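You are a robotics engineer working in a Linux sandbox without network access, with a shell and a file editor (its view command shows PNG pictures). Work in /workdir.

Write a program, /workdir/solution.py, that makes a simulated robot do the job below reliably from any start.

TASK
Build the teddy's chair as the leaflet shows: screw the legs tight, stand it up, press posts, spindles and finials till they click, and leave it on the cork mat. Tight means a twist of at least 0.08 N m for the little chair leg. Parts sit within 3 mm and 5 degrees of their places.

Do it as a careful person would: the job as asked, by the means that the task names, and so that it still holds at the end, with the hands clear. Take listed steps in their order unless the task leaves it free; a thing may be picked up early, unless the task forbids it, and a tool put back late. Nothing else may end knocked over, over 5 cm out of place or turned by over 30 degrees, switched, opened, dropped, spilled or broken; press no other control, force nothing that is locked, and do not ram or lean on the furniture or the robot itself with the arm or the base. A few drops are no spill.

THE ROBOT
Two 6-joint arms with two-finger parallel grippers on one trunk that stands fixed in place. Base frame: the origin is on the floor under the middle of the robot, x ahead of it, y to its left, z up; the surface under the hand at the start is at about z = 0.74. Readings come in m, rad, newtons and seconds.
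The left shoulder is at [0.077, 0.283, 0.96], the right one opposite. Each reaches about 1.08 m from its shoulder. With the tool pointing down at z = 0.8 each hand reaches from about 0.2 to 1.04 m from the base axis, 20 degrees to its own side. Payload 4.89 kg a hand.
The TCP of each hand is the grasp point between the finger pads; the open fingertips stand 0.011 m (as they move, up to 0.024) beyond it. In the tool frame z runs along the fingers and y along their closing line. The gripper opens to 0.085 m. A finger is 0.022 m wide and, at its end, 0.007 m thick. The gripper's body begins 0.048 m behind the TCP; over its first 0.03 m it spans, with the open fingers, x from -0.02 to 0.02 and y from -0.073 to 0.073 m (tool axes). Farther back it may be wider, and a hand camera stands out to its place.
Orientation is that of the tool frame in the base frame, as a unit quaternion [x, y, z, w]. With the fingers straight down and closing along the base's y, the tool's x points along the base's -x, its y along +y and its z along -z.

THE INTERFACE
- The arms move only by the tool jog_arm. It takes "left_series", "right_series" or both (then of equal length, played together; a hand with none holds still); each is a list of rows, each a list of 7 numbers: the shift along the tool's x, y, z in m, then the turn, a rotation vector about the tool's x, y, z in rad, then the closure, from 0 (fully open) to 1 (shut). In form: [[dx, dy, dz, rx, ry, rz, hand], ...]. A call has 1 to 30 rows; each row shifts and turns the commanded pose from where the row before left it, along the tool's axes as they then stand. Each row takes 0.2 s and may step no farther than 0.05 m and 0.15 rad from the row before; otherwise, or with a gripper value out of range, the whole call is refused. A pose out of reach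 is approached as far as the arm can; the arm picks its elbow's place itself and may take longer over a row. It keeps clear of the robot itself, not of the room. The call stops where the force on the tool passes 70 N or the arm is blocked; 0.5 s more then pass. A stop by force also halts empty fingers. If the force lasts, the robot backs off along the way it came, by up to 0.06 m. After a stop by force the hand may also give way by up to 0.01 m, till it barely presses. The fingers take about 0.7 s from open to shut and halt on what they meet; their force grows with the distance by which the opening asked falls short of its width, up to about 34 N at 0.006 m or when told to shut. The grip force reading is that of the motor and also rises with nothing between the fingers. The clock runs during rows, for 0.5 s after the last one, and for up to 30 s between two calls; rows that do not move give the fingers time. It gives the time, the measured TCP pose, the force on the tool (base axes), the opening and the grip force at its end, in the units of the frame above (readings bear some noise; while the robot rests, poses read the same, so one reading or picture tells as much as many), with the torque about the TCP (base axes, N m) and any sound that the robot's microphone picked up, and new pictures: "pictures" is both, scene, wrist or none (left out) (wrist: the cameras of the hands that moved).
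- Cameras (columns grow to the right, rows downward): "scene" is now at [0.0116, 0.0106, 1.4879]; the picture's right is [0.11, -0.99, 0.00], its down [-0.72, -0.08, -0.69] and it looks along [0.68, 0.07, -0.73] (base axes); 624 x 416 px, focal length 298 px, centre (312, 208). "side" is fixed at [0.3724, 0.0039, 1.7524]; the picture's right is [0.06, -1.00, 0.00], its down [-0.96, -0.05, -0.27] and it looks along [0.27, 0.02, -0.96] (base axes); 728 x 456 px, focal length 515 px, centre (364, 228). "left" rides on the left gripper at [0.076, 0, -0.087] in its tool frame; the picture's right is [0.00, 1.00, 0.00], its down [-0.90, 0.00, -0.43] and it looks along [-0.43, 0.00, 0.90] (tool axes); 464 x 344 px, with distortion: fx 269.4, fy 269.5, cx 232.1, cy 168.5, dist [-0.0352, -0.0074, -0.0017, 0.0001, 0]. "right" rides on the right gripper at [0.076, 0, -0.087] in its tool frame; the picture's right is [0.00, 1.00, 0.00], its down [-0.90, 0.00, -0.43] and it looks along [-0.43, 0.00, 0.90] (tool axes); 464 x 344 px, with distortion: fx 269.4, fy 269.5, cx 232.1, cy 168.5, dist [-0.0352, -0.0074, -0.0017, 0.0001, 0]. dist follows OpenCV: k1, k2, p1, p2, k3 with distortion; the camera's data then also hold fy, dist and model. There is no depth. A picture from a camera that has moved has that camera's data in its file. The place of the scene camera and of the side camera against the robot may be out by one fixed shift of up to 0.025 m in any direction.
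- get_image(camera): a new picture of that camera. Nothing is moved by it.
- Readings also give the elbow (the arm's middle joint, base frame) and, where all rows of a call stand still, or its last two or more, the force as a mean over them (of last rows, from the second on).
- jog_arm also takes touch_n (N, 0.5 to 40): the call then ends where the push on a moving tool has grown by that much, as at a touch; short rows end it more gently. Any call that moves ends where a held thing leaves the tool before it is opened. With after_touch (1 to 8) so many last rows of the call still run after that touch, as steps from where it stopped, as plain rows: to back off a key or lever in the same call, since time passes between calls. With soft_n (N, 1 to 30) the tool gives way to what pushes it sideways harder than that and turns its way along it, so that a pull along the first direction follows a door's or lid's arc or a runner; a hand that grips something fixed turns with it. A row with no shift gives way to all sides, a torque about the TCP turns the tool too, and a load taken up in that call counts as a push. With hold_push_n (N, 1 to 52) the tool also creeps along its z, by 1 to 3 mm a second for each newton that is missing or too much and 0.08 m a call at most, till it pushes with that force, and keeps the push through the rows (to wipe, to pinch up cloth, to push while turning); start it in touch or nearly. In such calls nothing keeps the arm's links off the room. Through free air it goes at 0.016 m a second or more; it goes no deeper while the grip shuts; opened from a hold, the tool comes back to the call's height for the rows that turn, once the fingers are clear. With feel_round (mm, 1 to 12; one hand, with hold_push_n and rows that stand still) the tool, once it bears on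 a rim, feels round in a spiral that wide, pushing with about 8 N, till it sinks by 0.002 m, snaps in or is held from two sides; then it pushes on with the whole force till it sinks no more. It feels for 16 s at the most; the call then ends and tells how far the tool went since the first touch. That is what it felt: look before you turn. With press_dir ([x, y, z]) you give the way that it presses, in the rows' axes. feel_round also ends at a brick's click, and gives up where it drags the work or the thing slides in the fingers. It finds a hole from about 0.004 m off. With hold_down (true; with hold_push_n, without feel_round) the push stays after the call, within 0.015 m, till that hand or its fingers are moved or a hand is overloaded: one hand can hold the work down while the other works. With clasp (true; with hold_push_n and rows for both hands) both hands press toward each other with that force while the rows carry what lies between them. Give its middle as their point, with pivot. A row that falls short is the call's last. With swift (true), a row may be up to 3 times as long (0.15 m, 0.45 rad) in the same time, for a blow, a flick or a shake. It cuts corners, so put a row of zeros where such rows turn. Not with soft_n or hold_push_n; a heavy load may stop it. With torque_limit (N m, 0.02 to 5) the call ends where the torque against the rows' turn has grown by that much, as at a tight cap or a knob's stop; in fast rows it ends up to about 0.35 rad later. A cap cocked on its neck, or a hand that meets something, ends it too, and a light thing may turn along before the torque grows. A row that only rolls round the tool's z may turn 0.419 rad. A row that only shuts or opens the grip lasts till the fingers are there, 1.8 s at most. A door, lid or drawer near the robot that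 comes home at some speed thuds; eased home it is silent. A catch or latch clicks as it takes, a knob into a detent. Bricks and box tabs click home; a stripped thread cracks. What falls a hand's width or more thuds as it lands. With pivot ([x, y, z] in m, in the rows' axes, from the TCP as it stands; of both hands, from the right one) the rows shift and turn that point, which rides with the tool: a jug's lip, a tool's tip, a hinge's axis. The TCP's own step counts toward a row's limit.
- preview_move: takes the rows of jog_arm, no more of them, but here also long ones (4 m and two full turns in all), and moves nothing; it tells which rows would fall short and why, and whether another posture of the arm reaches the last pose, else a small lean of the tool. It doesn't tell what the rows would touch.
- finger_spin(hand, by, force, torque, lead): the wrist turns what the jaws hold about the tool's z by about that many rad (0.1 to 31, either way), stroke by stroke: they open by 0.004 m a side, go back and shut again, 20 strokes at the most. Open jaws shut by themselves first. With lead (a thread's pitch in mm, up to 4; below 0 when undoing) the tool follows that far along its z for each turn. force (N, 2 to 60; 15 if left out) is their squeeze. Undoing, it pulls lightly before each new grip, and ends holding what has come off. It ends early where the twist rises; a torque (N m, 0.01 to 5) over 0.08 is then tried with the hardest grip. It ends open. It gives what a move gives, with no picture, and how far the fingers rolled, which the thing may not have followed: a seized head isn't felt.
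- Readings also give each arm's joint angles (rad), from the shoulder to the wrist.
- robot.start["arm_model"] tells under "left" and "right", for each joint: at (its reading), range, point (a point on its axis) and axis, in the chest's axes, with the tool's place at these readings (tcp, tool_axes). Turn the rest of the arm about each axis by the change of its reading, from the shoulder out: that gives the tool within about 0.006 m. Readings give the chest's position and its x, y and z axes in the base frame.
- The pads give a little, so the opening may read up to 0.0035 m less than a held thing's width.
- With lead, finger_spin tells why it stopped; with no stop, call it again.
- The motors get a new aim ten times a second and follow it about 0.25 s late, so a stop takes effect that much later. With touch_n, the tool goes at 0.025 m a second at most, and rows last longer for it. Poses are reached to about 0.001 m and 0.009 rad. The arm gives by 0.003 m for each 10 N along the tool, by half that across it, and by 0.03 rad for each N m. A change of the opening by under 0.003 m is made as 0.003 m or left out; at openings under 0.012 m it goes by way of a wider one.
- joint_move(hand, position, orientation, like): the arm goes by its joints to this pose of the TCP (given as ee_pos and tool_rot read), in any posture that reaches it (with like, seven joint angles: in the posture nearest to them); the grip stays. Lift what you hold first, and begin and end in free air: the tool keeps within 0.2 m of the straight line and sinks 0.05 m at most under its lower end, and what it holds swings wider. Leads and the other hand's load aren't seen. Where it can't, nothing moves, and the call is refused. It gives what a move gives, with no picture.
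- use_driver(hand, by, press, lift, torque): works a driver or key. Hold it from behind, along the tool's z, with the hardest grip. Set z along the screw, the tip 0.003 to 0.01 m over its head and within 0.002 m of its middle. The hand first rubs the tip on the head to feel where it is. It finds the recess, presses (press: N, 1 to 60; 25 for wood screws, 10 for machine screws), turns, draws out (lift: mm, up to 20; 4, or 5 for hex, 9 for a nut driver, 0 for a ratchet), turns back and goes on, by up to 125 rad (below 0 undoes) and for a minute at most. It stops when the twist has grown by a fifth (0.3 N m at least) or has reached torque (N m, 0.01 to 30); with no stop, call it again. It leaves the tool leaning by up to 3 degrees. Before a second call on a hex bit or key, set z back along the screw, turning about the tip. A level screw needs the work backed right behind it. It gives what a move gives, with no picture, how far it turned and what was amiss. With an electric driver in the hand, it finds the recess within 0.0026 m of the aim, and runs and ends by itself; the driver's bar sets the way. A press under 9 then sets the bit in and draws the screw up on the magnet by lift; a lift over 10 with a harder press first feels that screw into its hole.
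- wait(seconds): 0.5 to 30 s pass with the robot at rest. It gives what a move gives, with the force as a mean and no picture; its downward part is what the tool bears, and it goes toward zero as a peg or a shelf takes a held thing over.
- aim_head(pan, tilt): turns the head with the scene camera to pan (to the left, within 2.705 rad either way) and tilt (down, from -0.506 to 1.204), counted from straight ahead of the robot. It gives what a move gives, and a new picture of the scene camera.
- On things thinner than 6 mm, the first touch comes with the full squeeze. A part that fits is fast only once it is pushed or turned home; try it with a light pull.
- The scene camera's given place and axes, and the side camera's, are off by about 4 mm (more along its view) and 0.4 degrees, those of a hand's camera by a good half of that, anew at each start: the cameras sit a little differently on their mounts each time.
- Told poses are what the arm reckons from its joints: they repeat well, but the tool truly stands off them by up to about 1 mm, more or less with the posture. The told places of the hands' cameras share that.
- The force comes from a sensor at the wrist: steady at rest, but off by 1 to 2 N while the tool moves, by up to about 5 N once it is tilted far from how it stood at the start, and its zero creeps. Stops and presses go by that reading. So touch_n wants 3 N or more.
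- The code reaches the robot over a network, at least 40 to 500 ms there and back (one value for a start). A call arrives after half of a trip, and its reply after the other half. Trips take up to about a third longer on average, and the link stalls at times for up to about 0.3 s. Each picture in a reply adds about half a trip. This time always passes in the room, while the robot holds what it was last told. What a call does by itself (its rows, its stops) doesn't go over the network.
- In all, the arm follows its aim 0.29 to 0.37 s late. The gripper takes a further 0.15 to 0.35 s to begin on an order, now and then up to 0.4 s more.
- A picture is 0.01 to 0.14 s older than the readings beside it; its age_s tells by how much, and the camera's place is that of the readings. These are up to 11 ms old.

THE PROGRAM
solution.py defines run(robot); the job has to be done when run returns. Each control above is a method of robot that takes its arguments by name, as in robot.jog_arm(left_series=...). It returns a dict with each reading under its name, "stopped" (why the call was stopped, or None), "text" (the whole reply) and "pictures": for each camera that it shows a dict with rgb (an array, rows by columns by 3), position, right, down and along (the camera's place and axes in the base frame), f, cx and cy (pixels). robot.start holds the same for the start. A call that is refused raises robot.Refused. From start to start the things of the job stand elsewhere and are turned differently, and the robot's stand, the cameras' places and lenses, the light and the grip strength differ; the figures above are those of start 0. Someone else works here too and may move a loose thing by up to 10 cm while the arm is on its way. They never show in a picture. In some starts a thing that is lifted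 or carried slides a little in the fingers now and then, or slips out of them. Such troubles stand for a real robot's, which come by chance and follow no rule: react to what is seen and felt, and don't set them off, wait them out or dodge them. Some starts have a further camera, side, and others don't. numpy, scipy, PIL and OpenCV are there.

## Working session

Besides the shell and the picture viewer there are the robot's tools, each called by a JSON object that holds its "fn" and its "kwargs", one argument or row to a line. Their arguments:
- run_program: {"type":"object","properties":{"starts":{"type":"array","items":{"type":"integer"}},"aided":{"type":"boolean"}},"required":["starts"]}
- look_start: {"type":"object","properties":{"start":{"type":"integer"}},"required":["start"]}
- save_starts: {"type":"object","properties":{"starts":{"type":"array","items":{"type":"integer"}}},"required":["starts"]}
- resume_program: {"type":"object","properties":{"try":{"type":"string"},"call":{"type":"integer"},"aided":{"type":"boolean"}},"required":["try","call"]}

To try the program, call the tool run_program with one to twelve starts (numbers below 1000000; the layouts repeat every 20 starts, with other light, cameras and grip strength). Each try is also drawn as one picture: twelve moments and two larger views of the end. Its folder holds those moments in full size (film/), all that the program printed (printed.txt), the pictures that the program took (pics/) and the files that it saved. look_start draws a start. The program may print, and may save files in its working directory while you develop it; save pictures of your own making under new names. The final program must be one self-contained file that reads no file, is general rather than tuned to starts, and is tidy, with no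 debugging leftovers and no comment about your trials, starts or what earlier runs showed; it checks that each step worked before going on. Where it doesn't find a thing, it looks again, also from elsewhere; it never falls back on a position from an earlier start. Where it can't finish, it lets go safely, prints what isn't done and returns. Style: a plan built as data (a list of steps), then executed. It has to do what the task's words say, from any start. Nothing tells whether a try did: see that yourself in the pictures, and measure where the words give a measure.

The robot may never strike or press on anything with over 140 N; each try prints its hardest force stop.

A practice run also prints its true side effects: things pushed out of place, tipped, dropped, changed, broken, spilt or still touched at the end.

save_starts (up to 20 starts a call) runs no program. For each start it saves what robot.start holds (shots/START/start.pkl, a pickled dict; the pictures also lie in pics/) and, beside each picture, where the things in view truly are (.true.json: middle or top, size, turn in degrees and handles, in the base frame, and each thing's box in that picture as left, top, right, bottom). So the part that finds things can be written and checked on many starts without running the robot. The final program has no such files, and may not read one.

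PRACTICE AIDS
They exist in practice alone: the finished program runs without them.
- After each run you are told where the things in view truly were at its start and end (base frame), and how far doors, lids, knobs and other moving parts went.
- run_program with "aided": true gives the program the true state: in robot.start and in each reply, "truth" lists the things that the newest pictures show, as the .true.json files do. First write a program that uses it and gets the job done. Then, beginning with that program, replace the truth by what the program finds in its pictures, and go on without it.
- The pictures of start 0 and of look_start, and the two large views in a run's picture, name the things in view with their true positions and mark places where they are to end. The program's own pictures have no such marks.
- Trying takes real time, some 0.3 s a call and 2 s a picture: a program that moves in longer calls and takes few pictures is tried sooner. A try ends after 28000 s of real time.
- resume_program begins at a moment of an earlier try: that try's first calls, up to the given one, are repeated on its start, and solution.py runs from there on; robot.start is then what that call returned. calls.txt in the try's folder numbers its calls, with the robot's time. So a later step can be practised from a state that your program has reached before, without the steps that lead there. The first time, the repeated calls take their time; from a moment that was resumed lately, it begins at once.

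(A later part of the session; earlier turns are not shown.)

```bash
cd /workdir; cat dev/p4z_scan.py dev/p5_search.py dev/p5z_mover.py
```

```text
# ---------------------------------------------------------------- spotting a part in pictures

NEUTRAL = 0.2

# Where a part may be: its middle, the way along it, and the evidence for that.
Lead = namedtuple("Lead", "evidence centre lengthwise")


class Scan:
    """A view with the known things struck out, in which to look for a part of one kind.

    The turned parts are paler than what they lie on, and the flat ones redder.
    """

    def __init__(self, view, kind, parts, seat, floors, backdrop):
        self.view, self.kind, self.seat, self.eye = view, kind, seat, view.camera.origin
        drop = (self.eye[2] - TABLE) / np.maximum(-view.all_rays[..., 2], 0.05)
        self.range = np.percentile(drop[view.clear], 30)
        blur = max(1.0, 0.4 / self.range)
        glow = cv2.GaussianBlur(np.log(view.rgb + 16) @ ([0.5, 0, 0.5] if kind.round else [1.6, 0, -0.6]), (0, 0), blur)
        self.slope = (np.gradient(glow, axis=1) + 1j * np.gradient(glow, axis=0)) * blur
        ground = self.eye + drop[..., None] * view.all_rays
        margin, printed = ([(shape, frame @ Frame(mm(x, 0, 0))) for shape, frame in backdrop] for x in (6, 50))
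        self.free = view.clear & in_sight(parts, ground, self.eye, MM) & in_sight(printed, ground, self.eye, 8 * MM)
        struck = np.uint8(~self.free)
        for shape, frame in (seat, *floors, *backdrop, *margin):
            for depth in (0, shape.top - shape.bottom):
                rim = np.rint(view.project(frame(shape.rim - UP * depth))).astype(np.int32)
                cv2.polylines(struck, [rim], True, 1, 3)
        self.struck = struck > 0
        self.near = ground[..., 0] < 1.2
        table = self.free & (np.abs(ground[..., 0] - seat[1].origin[0]) < 0.2) & (np.abs(ground[..., 1]) < 0.62)
        table &= in_sight([seat, *floors], ground, self.eye, 5 * MM)
        blue, green = (tint - np.median(tint[table if table.any() else view.clear])
                       for tint in tints(cv2.GaussianBlur(view.rgb, (0, 0), 0.8)))
        if kind.round:
            self.wood = (blue > -0.2) & (blue < 0.42) & (np.abs(green) < 0.2)
        else:
            self.wood = (blue < -0.2) & (green < -0.08)

    @staticmethod
    def flank(slope, struck, inward):
        """How much a slope looks like the part's edge, given the way into the part: 0 to 1."""
        rise = np.maximum((slope * np.conj(inward)).real, 0)
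        return np.where(struck, NEUTRAL, rise ** 4 / (np.abs(slope) ** 2 + 0.02 ** 2) ** 2)

    @cached_property
    def bars(self):
        """Pairs of rays through places where wood lies between two parallel edges."""
        height, width = self.struck.shape
        side, ball = int(np.hypot(height, width)), self.kind is FINIAL
        ratings = []
        for degrees in range(0, 180, 5):
            onto = cv2.getRotationMatrix2D((width / 2, height / 2), degrees, 1)
            onto[:, 2] += (side - width) / 2, (side - height) / 2
            layers = [self.flank(self.slope, self.struck, way * np.exp(1j * np.radians(degrees))) for way in (1j, -1j)]
            layers = cv2.warpAffine(np.dstack([*layers, self.wood & self.free]).astype(np.float32), onto, (side, side))
            rating = []
            for scale in self.view.focal[0] / self.range * 1.2 ** np.arange(-2, 4):
                length = int((0.1 if ball else 0.35) * self.kind.length * scale) * 2 + 1
                upper, lower, wood = cv2.split(cv2.blur(layers, (length, 1)))
                half = int(round(self.kind.girth * scale))
                rating.append(np.minimum(np.roll(upper, half, 0), np.roll(lower, -half, 0)) * wood)
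            ratings.append(cv2.warpAffine(np.max(rating, axis=0), cv2.invertAffineTransform(onto), (width, height)))
        rating = (np.mean(ratings, axis=0) if ball else np.max(ratings, axis=0)) * self.near
        bars = []
        while len(bars) < 4 and rating.max() > 0.22:
            row, column = np.unravel_index(np.argmax(rating), rating.shape)
            angle = np.radians(5 * np.argmax([layer[row, column] for layer in ratings]))
            run = np.array([np.cos(angle), np.sin(angle)])
            bars.append(self.view.rays([column, row] + np.outer((0, 10), run)))
            reach = self.view.focal[0] / self.range * np.array([self.kind.length / 2, 2 * self.kind.girth])
            cv2.ellipse(rating, (int(column), int(row)), reach.astype(int).tolist(), np.degrees(angle), 0, 360, 0, -1)
        return bars

    def evidence(self, centres, axes, share=1.0):
        """How much the picture speaks for, or against, this share of a part with these middles and axes."""
        view, kind = self.view, self.kind
        rays = unit(centres - self.eye)
        steps = np.linspace(-0.45, 0.45, 12) * kind.length * share
        if kind is FINIAL:
            angles = np.linspace(0, np.pi, len(steps), endpoint=False)[:, None]
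            first = unit(np.cross(rays, view.camera.axes[:, 1]))[:, None]
            axes, steps = first * np.cos(angles) + np.cross(rays[:, None], first) * np.sin(angles), 0 * steps
        else:
            axes = axes[:, None]
        points = centres[:, None] + steps[:, None] * axes
        across = np.cross(axes, rays[:, None])
        middle, *flanks = (view.project(points + side * kind.girth * unit(across)) for side in (0, 1, -1))
        sides = [self.flank(view.read(self.slope, flank), view.read(self.struck, flank),
                            np.exp(1j * np.angle((middle - flank) @ [1, 1j]))) for flank in flanks]
        seen = view.read(self.free, middle) * in_sight([self.seat], points, self.eye) * np.linalg.norm(across, axis=-1)
        count = np.maximum(seen.sum(axis=1), 1e-3)
        left, right, wood = (np.sum(seen * values, axis=1) / count for values in (*sides, view.read(self.wood, middle)))
        return (np.sqrt(left * right) * wood - NEUTRAL) * seen.mean(axis=1)


def follow_bar(scans, source, bar, floors):
    """The likeliest place of a part that one scan shows as this bar."""
    kind, (ray, beside) = source.kind, bar
    heights = np.arange(TABLE + 4 * MM, source.seat[1].origin[2] + 0.1, 3 * MM)
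    leans = np.radians([0] if kind is FINIAL else np.arange(-80, 81, 5))
    sideways = unit(beside - (beside @ ray) * ray)
    centres = np.repeat(source.eye + np.outer((heights - source.eye[2]) / min(ray[2], -0.05), ray), len(leans), axis=0)
    axes = np.tile(np.outer(np.cos(leans), sideways) + np.outer(np.sin(leans), ray), (len(heights), 1))

    def best(centres, axes, share):
        ends = centres[:, None] + np.linspace(-0.5, 0.5, 5)[:, None] * share * kind.length * axes[:, None]
        gap = np.min([shape.distance(frame.local(ends)) for shape, frame in floors], axis=(0, 2)) - kind.girth
        evidence = sum(scan.evidence(centres, axes, share) for scan in scans)
        evidence -= np.clip(gap / 0.15, 0, 0.2) + np.maximum(-gap - 8 * MM, 0) / 0.02 + 0.05 * np.abs(axes[:, 2])
        k = np.argmax(evidence)
        return Lead(evidence[k], centres[k], axes[k])

    lead = best(centres, axes, 0.6)
    for _ in range(2):
        shifts = np.outer(np.linspace(-0.35, 0.35, 29) * kind.length, lead.lengthwise)
        lead = best(lead.centre + shifts, np.tile(lead.lengthwise, (len(shifts), 1)), 1.0)
        steps = grid(1, 1, 1, step=1)
        shifts, turns = np.repeat(steps, len(steps), axis=0), np.tile(steps, (len(steps), 1))
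        lead = best(lead.centre + 1.2 * MM * shifts, unit(lead.lengthwise + 0.03 * turns), 1.0)
    if kind is FINIAL:
        return lead._replace(lengthwise=UP)
    beyond = lead.centre + np.outer((-0.8, 0.8), kind.length * lead.lengthwise)
    going_on = sum(scan.evidence(beyond, np.tile(lead.lengthwise, (2, 1)), 0.4) for scan in scans)
    return lead._replace(evidence=lead.evidence - max(*going_on, 0))


def fit_freely(views, kind, frame, blinds):
    """Fits a part that lies about where this frame puts it, trying the attitudes that look alike."""
    model, free = Model.of(kind.shape, blinds), range(5 if kind.round else 6)
    shifts = grid(*(2 * MM + 0.1 * kind.length * kind.lengthwise), step=2 * MM)

    def shifted(guess):
        return search_outline(views, model, [guess], shifts @ guess.axes.T)

    fits = []
    for found, _ in sorted((shifted(frame @ attitude) for attitude in kind.attitudes), key=lambda pair: -pair[1])[:4]:
        found, _ = shifted(fit_outline(views, model, found, free, (3, 2)).frame)
        fit = fit_outline(views, model, found, free, (3, 2, 1.5, 1.2))
        fits.append((rate_outline(views, model, fit.frame, np.zeros((1, 3)))[0] + fit.share, fit))
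    log("freely", [(round(float(r), 2), round(float(f.share), 2)) for r, f in fits])
    return max(fits, key=lambda rated: rated[0])[1]


def varied_views(views, point, count=3):
    """A few of the views that show this point large and from different sides."""
    rays = {view: unit(point - view.camera.origin) for view in views}
    chosen = [min(views, key=lambda view: view.pixel_size(point))]
    while len(chosen) < min(count, len(views)):
        chosen.append(max(views, key=lambda view: min(np.linalg.norm(rays[view] - rays[other]) for other in chosen)
                          / view.pixel_size(point) ** 2))
    return chosen


def sightings(scans, floors, backdrop, blinds):
    """Fits of the part at the few places that the scans speak most for, leaving out what is only printed."""
    kind, fits = scans[0].kind, []
    leads = sorted((follow_bar(scans, scan, bar, floors) for scan in scans for bar in scan.bars),
                   key=lambda lead: -lead.evidence)
    while leads and leads[0].evidence > 0.05 and len(fits) < 4:
        lead = leads[0]
        leads = [other for other in leads if np.linalg.norm(other.centre - lead.centre) > 25 * MM]
        views = [scan.view for scan in scans if scan.evidence(lead.centre[None], lead.lengthwise[None])[0] > 0.05]
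        if views and clearance(backdrop, lead.centre) > kind.girth / 2:
            frame = kind.along(lead.centre, lead.lengthwise)
            fits.append(fit_freely(varied_views(views, lead.centre), kind, frame, blinds))
            log("lead", round(lead.evidence, 2), lead.centre / MM, lead.lengthwise, len(views), round(fits[-1].share, 2))
    return fits


# ---------------------------------------------------------------- looking for a part that went astray

COLUMN = UP * np.arange(0, 0.3, 0.025)[:, None]


class Finder(Bench):
    """Looks for lost parts."""

    hunts = 0

    def chair_holder(self):
        return next((arm for arm in self.arms.values() if arm.has_chair), None)

    def free_arms(self):
        return [arm for arm in self.arms.values() if not arm.load and not arm.has_chair]

    def nearest_arm(self):
        return max(self.free_arms(), key=lambda arm: arm.sign * self.seat.origin[1])

    def obstacles(self, near, but=()):
        """What stands about near this point, the other hand included where it has the chair."""
        solids = [self.seat_solid(), *self.solids(but)]
        solids += [(HAND_SHAPE, arm.tool) for arm in self.arms.values() if arm.has_chair]
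        return [(shape, frame) for shape, frame in solids if shape.distance(frame.local(near)) < 0.4]

    def lookouts(self, swing):
        """Hands and places from which all of the table within reach is seen, under the seat too."""
        places = []
        for arm in self.free_arms():
            seat, tray = (frame.at_height(TABLE).origin for frame in (self.seat, self.trays[arm.side]))
            aside = mm(0, arm.sign, 0)
            for point, yaw, pitch in ((tray - 30 * aside, 0, -15), (seat + 60 * aside, -80, 5), (seat, -15, 12),
                                      (tray + 200 * aside, 0, -15), (tray + mm(240, 0, 0), 0, 10),
                                      (tray - 140 * aside - mm(90, 0, 0), 0, -15)):
                place = outlook(point, arm.sign * (yaw + swing), pitch, 0.46)
                place = arm.within_reach(place.at_height(max(place.origin[2], self.clear_height(arm))))
                if arm.reaches(place):
                    places.append((arm, place))
        return places

    def sockets(self, part):
        """The empty slots and holes that the part could have fallen into."""
        twins = [twin for twin in self.parts if twin.kind is part.kind]
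        return ([self.trays[twin.tray] @ twin.slot for twin in twins if twin.fitted or twin.stray]
                + [self.seat @ twin.home.raised(3 * MM * (not part.kind.stands)) for twin in twins if not twin.fitted])

    def suspects(self, part):
        """Looks all over the table; gives the frames at which the part may be, the likeliest first."""
        if not self.chair_holder():
            self.follow_seat(self.nearest_arm(), self.view_seat(self.nearest_arm()))
        views = [self.look_about(arm, place) for arm, place in self.lookouts((0, -40, 40)[self.hunts % 3])]
        self.hunts += 1
        self.leaflet = find_level(views, LEAFLET_MODEL, self.leaflet, 30 * MM, 4).frame
        kind, seat, floors, others = part.kind, self.seat_solid(), self.floors(), self.solids([part])
        blinds = [seat, *others, *floors[2:]]
        scans = [Scan(view, kind, others, seat, floors[1:], self.backdrop()) for view in views]
        fits = sightings(scans, [seat, *floors], self.backdrop(), blinds)
        for socket in self.sockets(part):
            centre = socket(kind.shape.centre)
            showing = [view for view in views
                       if view.shows(centre) and in_sight(blinds, centre, view.camera.origin, -MM)]
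            if showing:
                fits.append(fit_outline(varied_views(showing, centre), Model.of(kind.shape, blinds), socket, range(3)))
        log("suspects", [(round(float(f.share), 2), (f.frame(kind.shape.centre) / MM).round()) for f in fits]); true_part(part, None)
        fits.sort(key=lambda fit: -fit.share)
        return [fit.frame for fit in fits[:4] if fit.share > 0.4]

    def vantages(self, part, frame):
        """A hand and two places, well apart, from which it sees much of the part from nearby."""
        line, lengthwise = frame(part.kind.line()), frame.axes @ part.kind.lengthwise
        centre = line.mean(axis=0)
        obstacles, options = self.obstacles(centre, [part]), []
        solids = obstacles + self.floors() + self.backdrop()
        nearest = max(0.14, 1.15 * part.kind.length)
        for arm, yaw, pitch in itertools.product(self.free_arms(), range(0, 360, 30), (-15, 5, 25)):
            for distance in nearest * 1.25 ** np.arange(7):
                place = outlook(centre, yaw, pitch, distance)
                if arm.reaches(place) and arm.room(solids, place, FULL_OPENING, self.descent(arm, place)) > 15 * MM:
                    eye = place(CAMERA_PLACE)
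                    seen = in_sight(obstacles, line, eye, -MM).mean()
                    merit = seen ** 2 / (distance + 2 * arm.crossing(place.origin))
                    options.append((merit, arm, place, np.cross(unit(eye - centre), lengthwise)))
                    break
        pairs = [(min(a[0], b[0]) * min(np.linalg.norm(np.cross(a[3], b[3])), 0.7), a[1], [a[2], b[2]])
                 for a, b in itertools.combinations(options, 2) if a[1] is b[1]]
        return max(pairs, key=lambda pair: pair[0], default=(0, None, []))[1:]

    def descent(self, arm, place):
        """The shifts through which the hand comes down to this place."""
        top = arm.within_reach(place.at_height(max(place.origin[2], self.clear_height(arm))))
        return np.linspace(0, 1, 2 + int(top.distance_to(place) / 0.025))[:, None] * (top.origin - place.origin)

    def look_about(self, arm, place):
        arm.aim_opening(FULL_OPENING)
        return self.look_from(arm, place)

    def look_closely(self, part, frame):
        arm, places = self.vantages(part, frame)
        if not places:
            return Fit(frame, 0.0, ())
        views = [self.look_about(arm, place) for place in places]
        fit = fit_freely(views, part.kind, frame, self.obstacles(frame.origin, [part]) + self.floors()[2:])
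        log("closely", arm.side, fit); true_part(part, fit.frame)
        printed = clearance(self.backdrop(), fit.frame(part.kind.shape.centre)) < part.kind.girth / 2
        return fit._replace(share=0.0) if printed else fit

    def search(self, part):
        """Gives the frame of a part that has strayed."""
        kind = part.kind
        fits = [] if part.lost else [self.look_closely(part, part.stray)]
        if not fits or fits[0].share < 0.6:
            part.lost = True
            for frame in self.suspects(part):
                fits.append(self.look_closely(part, frame))
                if fits[-1].share > 0.72:
                    break
        fit = max(fits, key=lambda found: found.share, default=None)
        check(fit and fit.share > 0.48, f"the {kind.name} is not to be found")
        frame = kind.likest(fit.frame, Frame())
        if kind.stands and frame.tilt < (8 if kind.round else 2.5):
            frame = Frame.level(frame(kind.shape.centre) - kind.shape.centre, frame.yaw)
        part.stray, part.lost = frame, False
        return frame


# ---------------------------------------------------------------- carrying the chair

class Mover(Finder):
    """Takes the chair by one of its parts and sets it down elsewhere."""

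    def lift_chair(self, arm, height):
        if not arm.has_chair:
            arm.has_chair, arm.held = True, arm.tool.inverse() @ self.seat
        arm.slide(UP * height, 5 * MM)
        log("lifted", arm.reading("force"), arm.reading("ft_torque")); truth()

    def lower_chair(self, arm, place):
        """Lowers the chair, which hangs a little over this place, until it rests."""
        check(arm.lower_to((place @ arm.held.inverse()).origin[2] - 12 * MM, pace=2 * MM), "the chair found no rest")
        log("down", (arm.tool @ arm.held).origin / MM - place.origin / MM); truth()
        self.seat = place

    def carry_chair(self, arm, place, height=30 * MM):
        self.lift_chair(arm, height)
        arm.move(place.raised(height) @ arm.held.inverse(), pace=10 * MM, swing=0.05)
        self.lower_chair(arm, place)

    def release_chair(self, arm):
        arm.has_chair = False
        arm.grip(arm.opening + 20 * MM)
        arm.back_off(90 * MM)

    def handles(self):
        """Grips on the back posts, in the seat's frame: from above, or aslant where the rail covers them."""
        members, grips = self.parts_on_seat(), []
        for post in (part for part in members if part.kind is BACK_POST):
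            outward = np.degrees(np.arctan2(*post.home.origin[1::-1]))
            if any(part.kind is RAIL for part in members):
                others = [(part.kind.shape, part.home) for part in members if part is not post]
                slanted = (Frame(post.home(mm(0, 0, 90)), pointing_down(outward + side, 60)).backed(12 * MM)
                           for side in (90, -90, 125, -125))
                grips += [grip for grip in slanted if hand_fits(others, grip, BACK_POST.width + 10 * MM)]
            else:
                grips += [Frame(post.home(mm(0, 0, 120)), pointing_down(outward + side)) for side in (90, -90)]
        return grips

    def take_chair(self, arm, place):
        """Grips the standing chair so that this hand can carry it to the place."""
        grips = [grip for grip in self.handles()
                 if arm.reaches(self.seat @ grip) and arm.reaches(place.raised(30 * MM) @ grip)]
        check(grips, "the chair offers the hand nothing to lift it by")
        grip = max(grips, key=lambda grip: arm.sign * self.seat(grip.origin)[1]
                   - 0.1 * MM * abs(arm.posture(self.seat @ grip).twist))
        arm.aim_opening(BACK_POST.width + 14 * MM)
        view = self.look_from(arm, arm.within_reach((self.seat @ grip).backed(70 * MM)))
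        check(self.follow_seat(arm, view), "the chair has moved")
        arm.move(arm.within_reach((self.seat @ grip).backed(52 * MM)), pace=0.02)
        check(not arm.creep_to(self.seat @ grip, touch=3), "something is in the way of the hand")
        arm.settle(self.seat @ grip)
        check(abs(arm.grip(0) - BACK_POST.width) < 2.5 * MM, "the hand did not get a good hold of the chair")

    def draw_chair_aside(self, points):
        """Moves the chair as far from these points as there is room for, and keeps hold of it."""
        feet = np.concatenate([LEG.line() + leg.home.origin for leg in self.parts[:4]])
        chair = self.seat(np.r_[OTHER_FACE(feet), SEAT_FACE.rim])
        solids = self.floors()[2:] + self.backdrop() + self.solids([p for p in self.parts if p.fitted or p.stray])
        shifts = [shift for shift in grid(0.08, 0.2, 0, step=0.01)
                  if np.min(chair[:len(feet), 0]) + shift[0] > self.mat.origin[0] - 0.16
                  and clearance(solids, chair + np.linspace(0.5, 1, 3)[:, None, None] * shift) > 18 * MM]

        def merit(shift):
            room = SEAT_FACE.distance(self.seat.local(points - shift) * [1, 1, 0] - UP * MM)
            return np.minimum(room, 0.08).mean() + 0.02 * abs(shift[1]) - 0.05 * np.linalg.norm(shift)

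        shift = max(shifts, key=merit, default=np.zeros(3))
        arm = self.left if shift[1] > 0 else self.right
        log("aside", shift / MM)
        self.take_chair(arm, self.seat.shifted(shift))
        self.carry_chair(arm, self.seat.shifted(shift))

    def border(self, chair, shifts=np.zeros((1, 3))):
        """How far within the mat's edge the feet of the standing chair are, so shifted."""
        feet = self.mat.local(chair(LEG_HOLES) + shifts[:, None])[..., :2]
        return (MAT_SIZE / 2 - np.abs(feet)).min(axis=(1, 2))

    def is_in_place(self):
        return (self.seat.distance_to(self.place) < 30 * MM and self.seat.angle_to(self.place) < 15
                and self.border(self.seat)[0] > min(8 * MM, self.border(self.place)[0] - 4 * MM))

    def put_chair_back(self):
        """Returns the standing chair to its place on the mat, if it is off it and can be lifted."""
        arm = self.chair_holder()
        if not arm:
            if not self.standing or self.is_in_place() or not self.handles():
                return
            arm = self.nearest_arm()
            self.take_chair(arm, self.place)
        self.park(self.other(arm))
        self.carry_chair(arm, self.place)
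        self.release_chair(arm)
```

```bash
cd /workdir; cat dev/p6_handling.py
```

```text
# ---------------------------------------------------------------- getting a part into a hand

# Grip is the tool's frame in the part's; withdrawal the shift after which the way up is free.
Grasp = namedtuple("Grasp", "cost arm grip opening withdrawal")
PAD = 11 * MM
HOP = UP * 6 * MM


def across(kind, side, way, pitch=0):
    """Tool axes, in the part's frame, for a hand that comes from this side, and the width it meets."""
    ahead = way * kind.lengthwise
    closing = np.cross(-side, ahead)
    width = 2 * (kind.shape.half[0] if kind.round else kind.shape.half @ np.abs(closing))
    return np.c_[ahead, closing, -side] @ turn("y", pitch), width


def sides(kind, first, step):
    return Rotation.from_rotvec(np.radians(np.arange(0, 360, step))[:, None] * kind.lengthwise).apply(first)


def side_holds(kind, way, pitch):
    """Costs and places of the TCP, along the part and along the tool's x and z, for pads that cross it."""
    cos, sin = np.cos(np.radians(pitch)), np.sin(np.radians(abs(pitch)))
    for spot, depth in itertools.product(kind.spots - kind.middle, mm(3, 4, 5.5, 7.5, 10)):
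        tip = (depth - PAD * sin) / cos
        contact = PAD / cos + min(PAD / cos, tip / sin if pitch else 1.0)
        if min(kind.length / 2 - abs(spot) + contact / 2, contact) > 4.5 * MM:
            yield (12 * MM / depth + abs(spot) / 0.1,
                   spot + way * np.sign(pitch) * (PAD / cos - contact / 2), 0.0, tip - FINGER_REACH)


def end_holds(kind, way, pitch):
    """The same for pads that lie along one end of the part."""
    usual = kind.shape.top - kind.hold + FINGER_REACH / 2 if kind.round else 40 * MM
    for inset, aside in itertools.product((*mm(6, 14, 26), usual), mm(0, 7, -7)):
        if 4 * MM < inset < kind.length / 2 + 5 * MM:
            yield (1 + 8 * MM / inset + abs(aside) / (5 * MM),
                   way * np.sign(pitch) * (inset - kind.length / 2), aside, -FINGER_REACH / 2)


def grips_on(kind, frame):
    """Grips on a part that is at this frame, each with a cost and the width to be gripped."""
    top = kind.nearest_side(frame.axes[2] * [1, 1, not kind.round] + 1e-9)
    for side, way, pitch in itertools.product(sides(kind, top, 12 if kind.round else 90), (1, -1), range(-90, 91, 15)):
        axes, width = across(kind, side, way, pitch)
        lean = 180 - Frame(axes=frame.axes @ axes).tilt
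        if lean < 78 and abs(frame.axes[2] @ axes[:, 1]) < 0.75 and (way > 0 or abs(pitch) < 90):
            holds = [*side_holds(kind, way, pitch)] if abs(pitch) < 80 else []
            holds += end_holds(kind, way, pitch) if abs(pitch) > 50 else []
            for cost, along, x, z in holds:
                origin = kind.shape.centre + along * kind.lengthwise + axes @ [x, 0, z]
                cost += lean / 25 + max(0, lean - 48) / 3 + min(abs(pitch), 90 - abs(pitch)) / 45
                yield cost, Frame(origin, axes), width


def can_meet(given, opening, taking, width):
    """Whether two hands can have these grips on a part at once, roughly square to each other."""
    return (-0.35 < taking.axes[:, 2] @ given.axes[:, 2] < 0.55
            and gap_between(given, opening, taking, width + 18 * MM) > 2 * MM)


def usual_taking(kind, given, opening):
    """The usual grip, or one a little off it, that a second hand can take while the first has this one."""
    shifts = mm([0, 0, 0], [0, 0, 4], [0, 0, 9.5]) if kind.round else np.outer((0, 7, -7, 14, -14), mm(1, 0, 0))
    facing = kind.spun("z", np.degrees(np.arctan2(*given.axes[1::-1, 2]))) if kind.round else Frame()
    grips = (facing @ like @ kind.grip.shifted(shift) for shift in shifts for like in kind.likenesses())
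    return next((grip for grip in grips if can_meet(given, opening, grip, kind.width)), None)


def passing_taking(kind, given, opening):
    """A grip across a round part that a second hand can take, and from which it can pass it back."""
    if not kind.round:
        return None
    for spot, side in itertools.product(kind.spots, sides(kind, unit(given.axes[:, 1] * [1, 1, 0]), 90)):
        axes, width = across(kind, side, -1)
        grip = Frame(spot * kind.lengthwise + side * FINGER_REACH / 2, axes)
        if can_meet(given, opening, grip, width) and usual_taking(kind, grip, width):
            return grip
    return None


def taking_grip(kind, given, opening):
    return usual_taking(kind, given, opening) or passing_taking(kind, given, opening)


def passes(kind, grip, width):
    """How many times the part changes hands on the way from this grip to the usual one; 3 if it cannot."""
    if kind.is_usual(grip):
        return 0
    return 1 if usual_taking(kind, grip, width) else 2 if passing_taking(kind, grip, width) else 3


def shoves(kind, frame):
    """Ways to shove a part: the point of its skin to push at, the direction, how far, and where it then lies."""
    centre, lengthwise = frame(kind.shape.centre), frame.axes @ kind.lengthwise
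    if kind is FINIAL or abs(lengthwise[2]) > 0.9:
        contacts = [(0.0, turn("z", yaw)[:, 0]) for yaw in range(0, 360, 45)]
    else:
        ahead = unit(lengthwise * [1, 1, 0])
        contacts = [(-0.5, ahead), (0.5, -ahead)]
        contacts += itertools.product((-0.45, -0.25, 0, 0.25, 0.45), np.outer((1, -1), np.cross(UP, ahead)))
    for (share, way), distance in itertools.product(contacts, mm(18, 40)):
        lever = share * kind.length * lengthwise
        moment, inertia = np.cross(lever, way)[2], kind.length ** 2 / 12
        impulse = distance / (inertia + moment ** 2)
        axes = turn("z", np.degrees(impulse * moment)) @ frame.axes
        after = Frame(centre + impulse * inertia * way - axes @ kind.shape.centre, axes)
        yield centre + lever - way * kind.girth * (abs(share) < 0.5), way, distance, after


class Handler(Mover):
    """Takes parts up, from their slots or from wherever they have come to lie."""

    def fetch(self, part):
        """Gets the part into a hand in the usual grip, unless it turns out to be in its place."""
        for _ in range(14):
            arm = self.holder_of(part)
            if arm or part.fitted:
                self.put_chair_back()
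            if part.fitted or arm and arm.holds_properly() and self.can_fit(arm, part):
                return
            if (arm and arm.misses < 3 and not arm.holds_properly()
                    and taking_grip(part.kind, arm.held.inverse(), arm.opening)):
                self.hand_over(arm)
            elif arm:
                self.lay_aside(arm)
            elif part.stray:
                self.retrieve(part)
            else:
                self.pick(part)
        raise Trouble(f"the {part.kind.name} does not come to hand")

    def can_fit(self, arm, part):
        over = self.seat(part.home.origin) + UP * (part.kind.hold + part.kind.lead)
        return arm.side == part.tray or arm.spare_reach(over) > 12 * MM

    def grip_for(self, part, frame):
        """The part's usual grip, or the opposite one where the wrist cannot turn that far."""
        if abs(self.arms[part.hand].posture(frame @ part.kind.grip).twist) < ROLL_RANGE:
            return part.kind.grip
        return Frame.level((0, 0, 0), 180) @ part.kind.grip

    def locate(self, part):
        """Looks at the part from above and gives its frame, or None if it is not there."""
        arm, kind = self.arms[part.hand], part.kind
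        guess = self.frame_of(part)
        above = guess @ self.grip_for(part, guess).at_height(max(kind.shape.top + 45 * MM, 110 * MM))
        view = self.look_from(arm, arm.within_reach(above))
        tray = self.trays[part.tray]
        fit = fit_outline([view], Model.of(TRAY, self.solids()), tray)
        log("tray", round(fit.share, 2), (fit.frame(part.slot.origin) - tray(part.slot.origin)) / MM)
        if fit.share > 0.6:
            self.trays[part.tray] = fit.frame
        guess = self.frame_of(part)
        blinds = self.obstacles(guess.origin, [part]) + self.floors()[2:]
        fit = find_level([view], Model.of(kind.shape, blinds), guess, 6 * MM, 0 if kind.round else 6)
        log("part", kind.name, round(fit.share, 2), guess.local(fit.frame.origin) / MM, round(wrap(fit.frame.yaw - guess.yaw), 2))
        if fit.share < 0.45:
            return None
        return guess if kind.round and guess.distance_to(fit.frame) < 1.5 * MM else fit.frame

    def pick(self, part):
        """Takes a part from its slot."""
        arm, kind = self.arms[part.hand], part.kind
        arm.aim_opening(kind.width + 18 * MM)
        frame = self.locate(part)
        if frame is None:
            tray = self.trays[part.tray]
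            self.find_tray(part.tray)
            if tray.distance_to(self.trays[part.tray]) < 4 * MM:
                part.stray, part.lost = self.frame_of(part), True
            return
        grip = self.grip_for(part, frame)
        arm.move(frame @ grip.at_height(max(kind.shape.top, kind.hold) + FINGER_REACH + 8 * MM), pace=0.025)
        check(not arm.lower_to((frame @ grip).origin[2], touch=6, pace=4 * MM),
              f"something is in the way of the {kind.name}")
        arm.settle(frame @ grip)
        width = arm.grip(0)
        log("grip", width)
        check(abs(width - kind.width) < 2.5 * MM, f"the hand did not get a good hold of the {kind.name}")
        arm.take_hold(part, frame, grip)
        arm.slide(UP * 24 * MM, 6 * MM)

    def let_go(self, arm, part):
        top = part.kind.extent(self.frame_of(part))[1]
        arm.grip(arm.opening + 14 * MM)
        arm.load = None
        arm.slide(UP * max(top + FINGER_REACH + 12 * MM - arm.tool.origin[2], 20 * MM), 20 * MM)

    def retrieve(self, part):
        """Finds a part that has strayed and takes it up as it lies, or else makes room for that."""
        frame = self.search(part)
        home, line = self.seat @ part.home, frame(part.kind.line())
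        if (self.standing and np.abs(home.local(frame.origin) / [1, 1, 2]).max() < 2 * MM
                and part.kind.likest(frame, home).angle_to(home) < 6):
            part.fitted = True
            return
        grasp = self.plan_grasp(part, frame)
        under = self.seat.local(line)
        by_chair = (self.standing and not self.chair_holder() and under[:, 2].mean() < -SEAT_THICKNESS
                    and SEAT_FACE.distance(under * [1, 1, 0]).min() < 60 * MM)
        twins = [twin for twin in self.parts if twin.kind is part.kind and not twin.fitted and not twin.stray]
        if grasp:
            self.take_up(part, frame, grasp)
        elif by_chair and self.handles():
            self.draw_chair_aside(line)
        elif by_chair and twins:
            part.slot, twins[0].slot, part.stray, twins[0].stray = twins[0].slot, part.slot, None, frame
        else:
            self.nudge(part, frame)

    def pusher(self, solids, point, way, distance):
        """A cost, a hand, its frame and its shift with which the shut fingers push this point so far that way."""
        heading = np.degrees(np.arctan2(way[1], way[0]))
        leans = sorted(itertools.product((0, 20, -20, 40, -40, 60, 75), (0, 15, -15, 30, -30)), key=np.linalg.norm)
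        for (pitch, roll), run_up, yaw in itertools.product(leans, mm(17, 50, 90), range(0, 360, 30)):
            axes = pointing_down(heading + yaw, pitch) @ turn("x", roll)
            rise = np.abs(axes[2]) @ [PAD, 7 * MM, 0] - 2.5 * MM
            tool = Frame(point - run_up * way + UP * rise, axes).backed(FINGER_REACH)
            push = (run_up + distance - 9 * MM) * way
            if all(hand_fits(solids, tool.shifted(shift), 0.0) for shift in np.linspace(push, 0 * push, 6)):
                for arm in sorted(self.free_arms(), key=lambda arm: arm.crossing(tool.origin)):
                    if (arm.reaches(tool) and arm.reaches(tool.shifted(push))
                            and arm.room(solids, tool, 0.0, np.r_[[push], self.descent(arm, tool)]) >= 0):
                        return np.hypot(pitch, roll) / 15 + run_up / 0.03, arm, tool, push
        return None

    def plan_nudge(self, part, frame):
        """The push after which the part can best be taken, or at least lies more in the open."""
        kind, line = part.kind, frame(part.kind.line())
        solids = self.obstacles(line[0], [part]) + self.floors() + self.backdrop()
        walls = [solid for solid in solids if box_corners(*solid)[:, 2].max() > kind.extent(frame)[0] + 3 * MM]
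        front, options = min(tray.origin[0] for tray in self.trays.values()) - TRAY_SIZE[0] / 2, []
        for point, way, distance, after in shoves(kind, frame):
            pusher = self.pusher(solids, point, way, distance)
            if pusher:
                ending = after(kind.line())
                grasp = self.plan_grasp(part, after, 14)
                jams = clearance(walls, np.linspace(line, ending, 4)) < min(clearance(walls, line), kind.girth) - 2 * MM
                falls = clearance(solids, ending.mean(axis=0) - UP * (kind.girth + 15 * MM)) > 12 * MM
                room = np.mean([min(clearance(walls, point), 40 * MM) for point in ending])
                cost = (grasp.cost if grasp else 30) + 20 * jams + 12 * falls - room / (5 * MM)
                options.append((cost + pusher[0] + max(front - ending[:, 0].min(), 0) / (3 * MM), *pusher[1:]))
                trace("shove", (point - line.mean(axis=0)) @ self.seat.axes / MM, way @ self.seat.axes, distance, grasp and grasp.cost, jams, falls, room / MM, pusher[0], options[-1][0])
        check(options, f"the {kind.name} lies where no hand gets at it")
        return min(options, key=lambda option: option[0])[1:]

    def nudge(self, part, frame):
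        """Pushes a part that no hand can take as it lies."""
        arm, tool, push = self.plan_nudge(part, frame)
        log("nudge", arm.side, tool, push / MM)
        arm.aim_opening(0.0)
        self.go(arm, tool.raised(45 * MM))
        arm.settle(tool.raised(45 * MM), tolerance=MM)
        for each in self.arms.values():
            each.dead_ends.append(tool)
        part.lost = True
        if arm.creep_to(tool, touch=3.5, pace=2.5 * MM):
            arm.slide(UP * 2 * MM, 2 * MM)
        arm.slide(push, 2.5 * MM, touch_n=8)
        arm.move(tool.raised(3 * MM), tool.raised(45 * MM), pace=8 * MM)

    def plan_grasp(self, part, frame, limit=np.inf):
        """The best way, of those that cost less than limit, to take the part as it lies."""
        kind, line = part.kind, frame(part.kind.line())
        centre, lengthwise = line.mean(axis=0), frame.axes @ kind.lengthwise
        floors, obstacles = self.floors(), self.obstacles(centre, [part]) + self.backdrop()
        if centre[2] > self.seat.origin[2]:
            floors.append(obstacles.pop(0))

        @lru_cache
        def withdrawals(direction):
            paths = [np.linspace(0, 1, 9)[:, None] * (distance * np.array(direction) + HOP)
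                     for distance in mm(0, 40, -40, 80, -80, 120, -120, 160, -160)]
            sweeps = [line + np.r_[path[1:], path[-1] + COLUMN][:, None] for path in paths]
            return [path for path, sweep in zip(paths, sweeps)
                    if clearance(obstacles, sweep) > 2 * MM and clearance(floors, sweep) > -MM]

        best = None
        for cost, grip, width in sorted(grips_on(kind, frame), key=lambda option: option[0]):
            if cost > (best.cost if best else limit):
                break
            tool, opening = frame @ grip, width + 12 * MM
            if not hand_fits(floors + obstacles, tool, opening):
                continue
            level = unit(np.cross(tool.axes[:, 1], UP))
            direction = lengthwise if kind is not FINIAL and abs(lengthwise[2]) < 0.9 else level
            for arm in self.free_arms():
                for path in withdrawals(tuple(direction.round(3))) if arm.reaches(tool) else ():
                    shift = path[-1] - HOP
                    path = np.r_[path, path[-1] + self.descent(arm, tool.shifted(path[-1]))]
                    room = arm.room(obstacles, tool, opening, path)
                    if room > 0 and arm.reaches(tool.shifted(shift)) and arm.room(floors, tool, opening, path) >= 0:
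                        count = passes(kind, grip, width)
                        total = (cost + max(0, 12 * MM - room) / (3 * MM) + np.linalg.norm(shift) / 0.03
                                 + arm.crossing(tool.origin) / 0.04 + 3 * count
                                 + 9 * (not self.can_fit(self.other(arm) if count == 1 else arm, part)))
                        if not best or total < best.cost:
                            best = Grasp(total, arm, grip, opening, shift)
                        break
        return best

    def take_up(self, part, frame, grasp):
        arm, tool = grasp.arm, frame @ grasp.grip
        log("grasp", round(grasp.cost, 1), arm.side, "lean", round(180 - tool.tilt), grasp.grip.origin / MM, grasp.grip.axes[:, 2], grasp.withdrawal / MM, arm.posture(tool)[:2])
        entry = tool.shifted(grasp.withdrawal + HOP)
        arm.aim_opening(grasp.opening)
        self.go(arm, entry.raised(45 * MM))
        arm.settle(entry.raised(45 * MM), tolerance=MM)
        arm.dead_ends.append(tool)
        if arm.creep_to(entry) or arm.creep_to(tool, touch=3.5, pace=2 * MM):
            log("touched", (arm.tool.origin - tool.origin) / MM)
            check(arm.tool.distance_to(tool) < 5 * MM, f"something is in the way of the {part.kind.name}")
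            arm.slide(UP * 1.5 * MM, 2 * MM)
        else:
            arm.settle(tool)
        width = arm.grip(0)
        log("grip", width, (arm.tool.origin - tool.origin) / MM)
        check(4 * MM < width < grasp.opening - 9 * MM, f"the hand did not get a good hold of the {part.kind.name}")
        arm.dead_ends.pop()
        arm.take_hold(part, frame, grasp.grip)
        arm.move(entry, entry.raised(30 * MM), pace=8 * MM)

    def lay_aside(self, arm):
        """Puts what the hand holds down beside its tray, or an upright rod back into its slot."""
        part, kind = arm.load, arm.load.kind
        up = kind.nearest_side(arm.held.local(arm.held.origin - UP))
        ahead = kind.lengthwise if abs(up @ kind.lengthwise) < 0.5 else np.eye(3)[0]
        resting = Frame(axes=[ahead, np.cross(up, ahead), up])
        resting = resting.shifted(-resting(kind.shape.centre) * [1, 1, 0] - UP * kind.extent(resting)[0])
        spot = self.spare_spot(arm)
        solids, options = self.obstacles(spot.origin, [part]), []
        frames = [spot.turned("z", yaw) @ resting for yaw in (0, 180, 25, -25, 155, -155, 50, -50, 130, -130)]
        if not kind.stands and kind.is_usual(arm.held.inverse()) and arm.side == part.tray:
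            frames.insert(0, self.trays[part.tray] @ part.slot)
        for frame in frames:
            tool = frame @ arm.held.inverse()
            if (arm.reaches(tool) and (kind.round or frame.tilt > 45 or arm.reaches(frame @ kind.grip))
                    and arm.room(solids, tool, arm.opening, self.descent(arm, tool)) > 3 * MM):
                options.append((frame, tool))
        check(options, f"there is no room to put the {kind.name} down")
        frame, tool = options[0]
        self.go(arm, tool.raised(55 * MM))
        arm.settle(tool.raised(55 * MM), tolerance=MM)
        arm.lower_to(tool.origin[2] - 8 * MM, pace=2.5 * MM)
        log("laid", (arm.tool.origin - tool.origin) / MM)
        part.stray = frame
        self.let_go(arm, part)

    def meeting_place(self, giver, given, taking):
        """The part's frame in free air at which both hands, leaning toward each other, reach it."""
        taker, kind = self.other(giver), giver.load.kind
        down, leftward = (unit(given.axes[:, 2] + sign * taking.axes[:, 2]) for sign in (1, -1))
        leftward *= -giver.sign
        upright = Frame(axes=[np.cross(down, leftward), leftward, -down])
        upright = upright.shifted(-upright((given.origin + taking.origin) / 2))
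        first, last = self.trays["left"].origin, self.mat.origin * [1, 0, 0] - mm(60, 0, 0)
        for share, yaw in itertools.product(np.linspace(0, 1, 9), (0, 20, -20, 40, -40)):
            frame = Frame.level(first + share * (last - first), yaw).at_height(self.skyline() + 0.11) @ upright
            if (giver.reaches(frame @ given) and taker.reaches(frame @ taking, ROLL_RANGE - 35)
                    and taker.reaches((frame @ taking).backed(0.12))):
                return frame
        raise Trouble(f"the hands cannot meet to pass the {kind.name}")

    def hand_over(self, giver):
        """The other hand looks at the part in this one and takes it over."""
        part, kind, taker = giver.load, giver.load.kind, self.other(giver)
        given = giver.held.inverse()
        grip = taking_grip(kind, given, giver.opening)
        frame = self.meeting_place(giver, given, grip)
        self.go(giver, frame @ given)
        away = max(-grip.local(kind.line())[:, 2].min(), 0) + FINGER_REACH + 45 * MM
        views = []
        taker.aim_opening(FULL_OPENING)
        for yaw in (-35, 35):
            taker.travel((frame @ grip).backed(away).turned("z", yaw), 0.0)
            views.append(taker.look())
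        self.examine(giver, views)
        check(given.angle_to(giver.held.inverse()) < 15, f"the {kind.name} has swung round in the fingers")
        frame, grip = giver.tool @ giver.held, taking_grip(kind, giver.held.inverse(), giver.opening)
        check(grip, f"the {kind.name} has slid too far to be passed on")
        taker.aim_opening(max(kind.width, 15 * MM) + 18 * MM)
        taker.travel((frame @ grip).backed(away), 0.0)
        taker.move((frame @ grip).backed(away - 25 * MM), pace=0.015)
        taker.settle((frame @ grip).backed(away - 25 * MM))
        check(not taker.creep_to(frame @ grip), f"something is in the way of the {kind.name}")
        taker.settle(frame @ grip)
        width = taker.grip(0)
        log("taken", width, taker.reading("force"), giver.reading("force"))
        check(4 * MM < width and (abs(width - kind.width) < 3 * MM or not kind.is_usual(grip)),
              f"the hand did not get a good hold of the {kind.name}")
        giver.load = None
        taker.take_hold(part, frame, grip)
        giver.grip(giver.opening + 14 * MM)
        giver.back_off(max(-given.local(kind.line())[:, 2].min(), 0) + 60 * MM)

    def examine(self, arm, views):
        """Finds how the part sits in this hand, from the other hand's views."""
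        kind, tool = arm.load.kind, arm.tool
        fingers = [(FINGER, tool @ Frame([0, side * (arm.opening / 2 + 4 * MM), 0])) for side in (1, -1)]
        model = Model.of(kind.shape, fingers)
        pad = tool @ Frame(UP * 16 * MM)
        shifts, fits = grid(*(3 * MM + 0.35 * kind.length * kind.lengthwise), step=1.5 * MM), []
        for swing in (12, 90):
            frames = [pad.turned("y", pitch) @ pad.inverse() @ tool @ arm.held for pitch in range(-swing, swing + 1, 3)]
            found = [search_outline(views, model, [frame], shifts @ frame.axes.T) for frame in frames]
            frame, _ = max(found, key=lambda pair: pair[1])
            fits.append(fit_outline(views, model, frame, range(5 if kind.round else 6), (2.5, 1.5, 1, 1)))
            if fits[-1].share > 0.6:
                break
        fit = max(fits, key=lambda found: found.share)
        log("examined", [round(f.share, 2) for f in fits], (tool @ arm.held).local(fit.frame.origin) / MM, (tool @ arm.held).angle_to(fit.frame)); true_part(arm.load, fit.frame)
        check(fit.share > 0.4, f"the {kind.name} is not seen well in the hand")
        arm.held = tool.inverse() @ fit.frame
```

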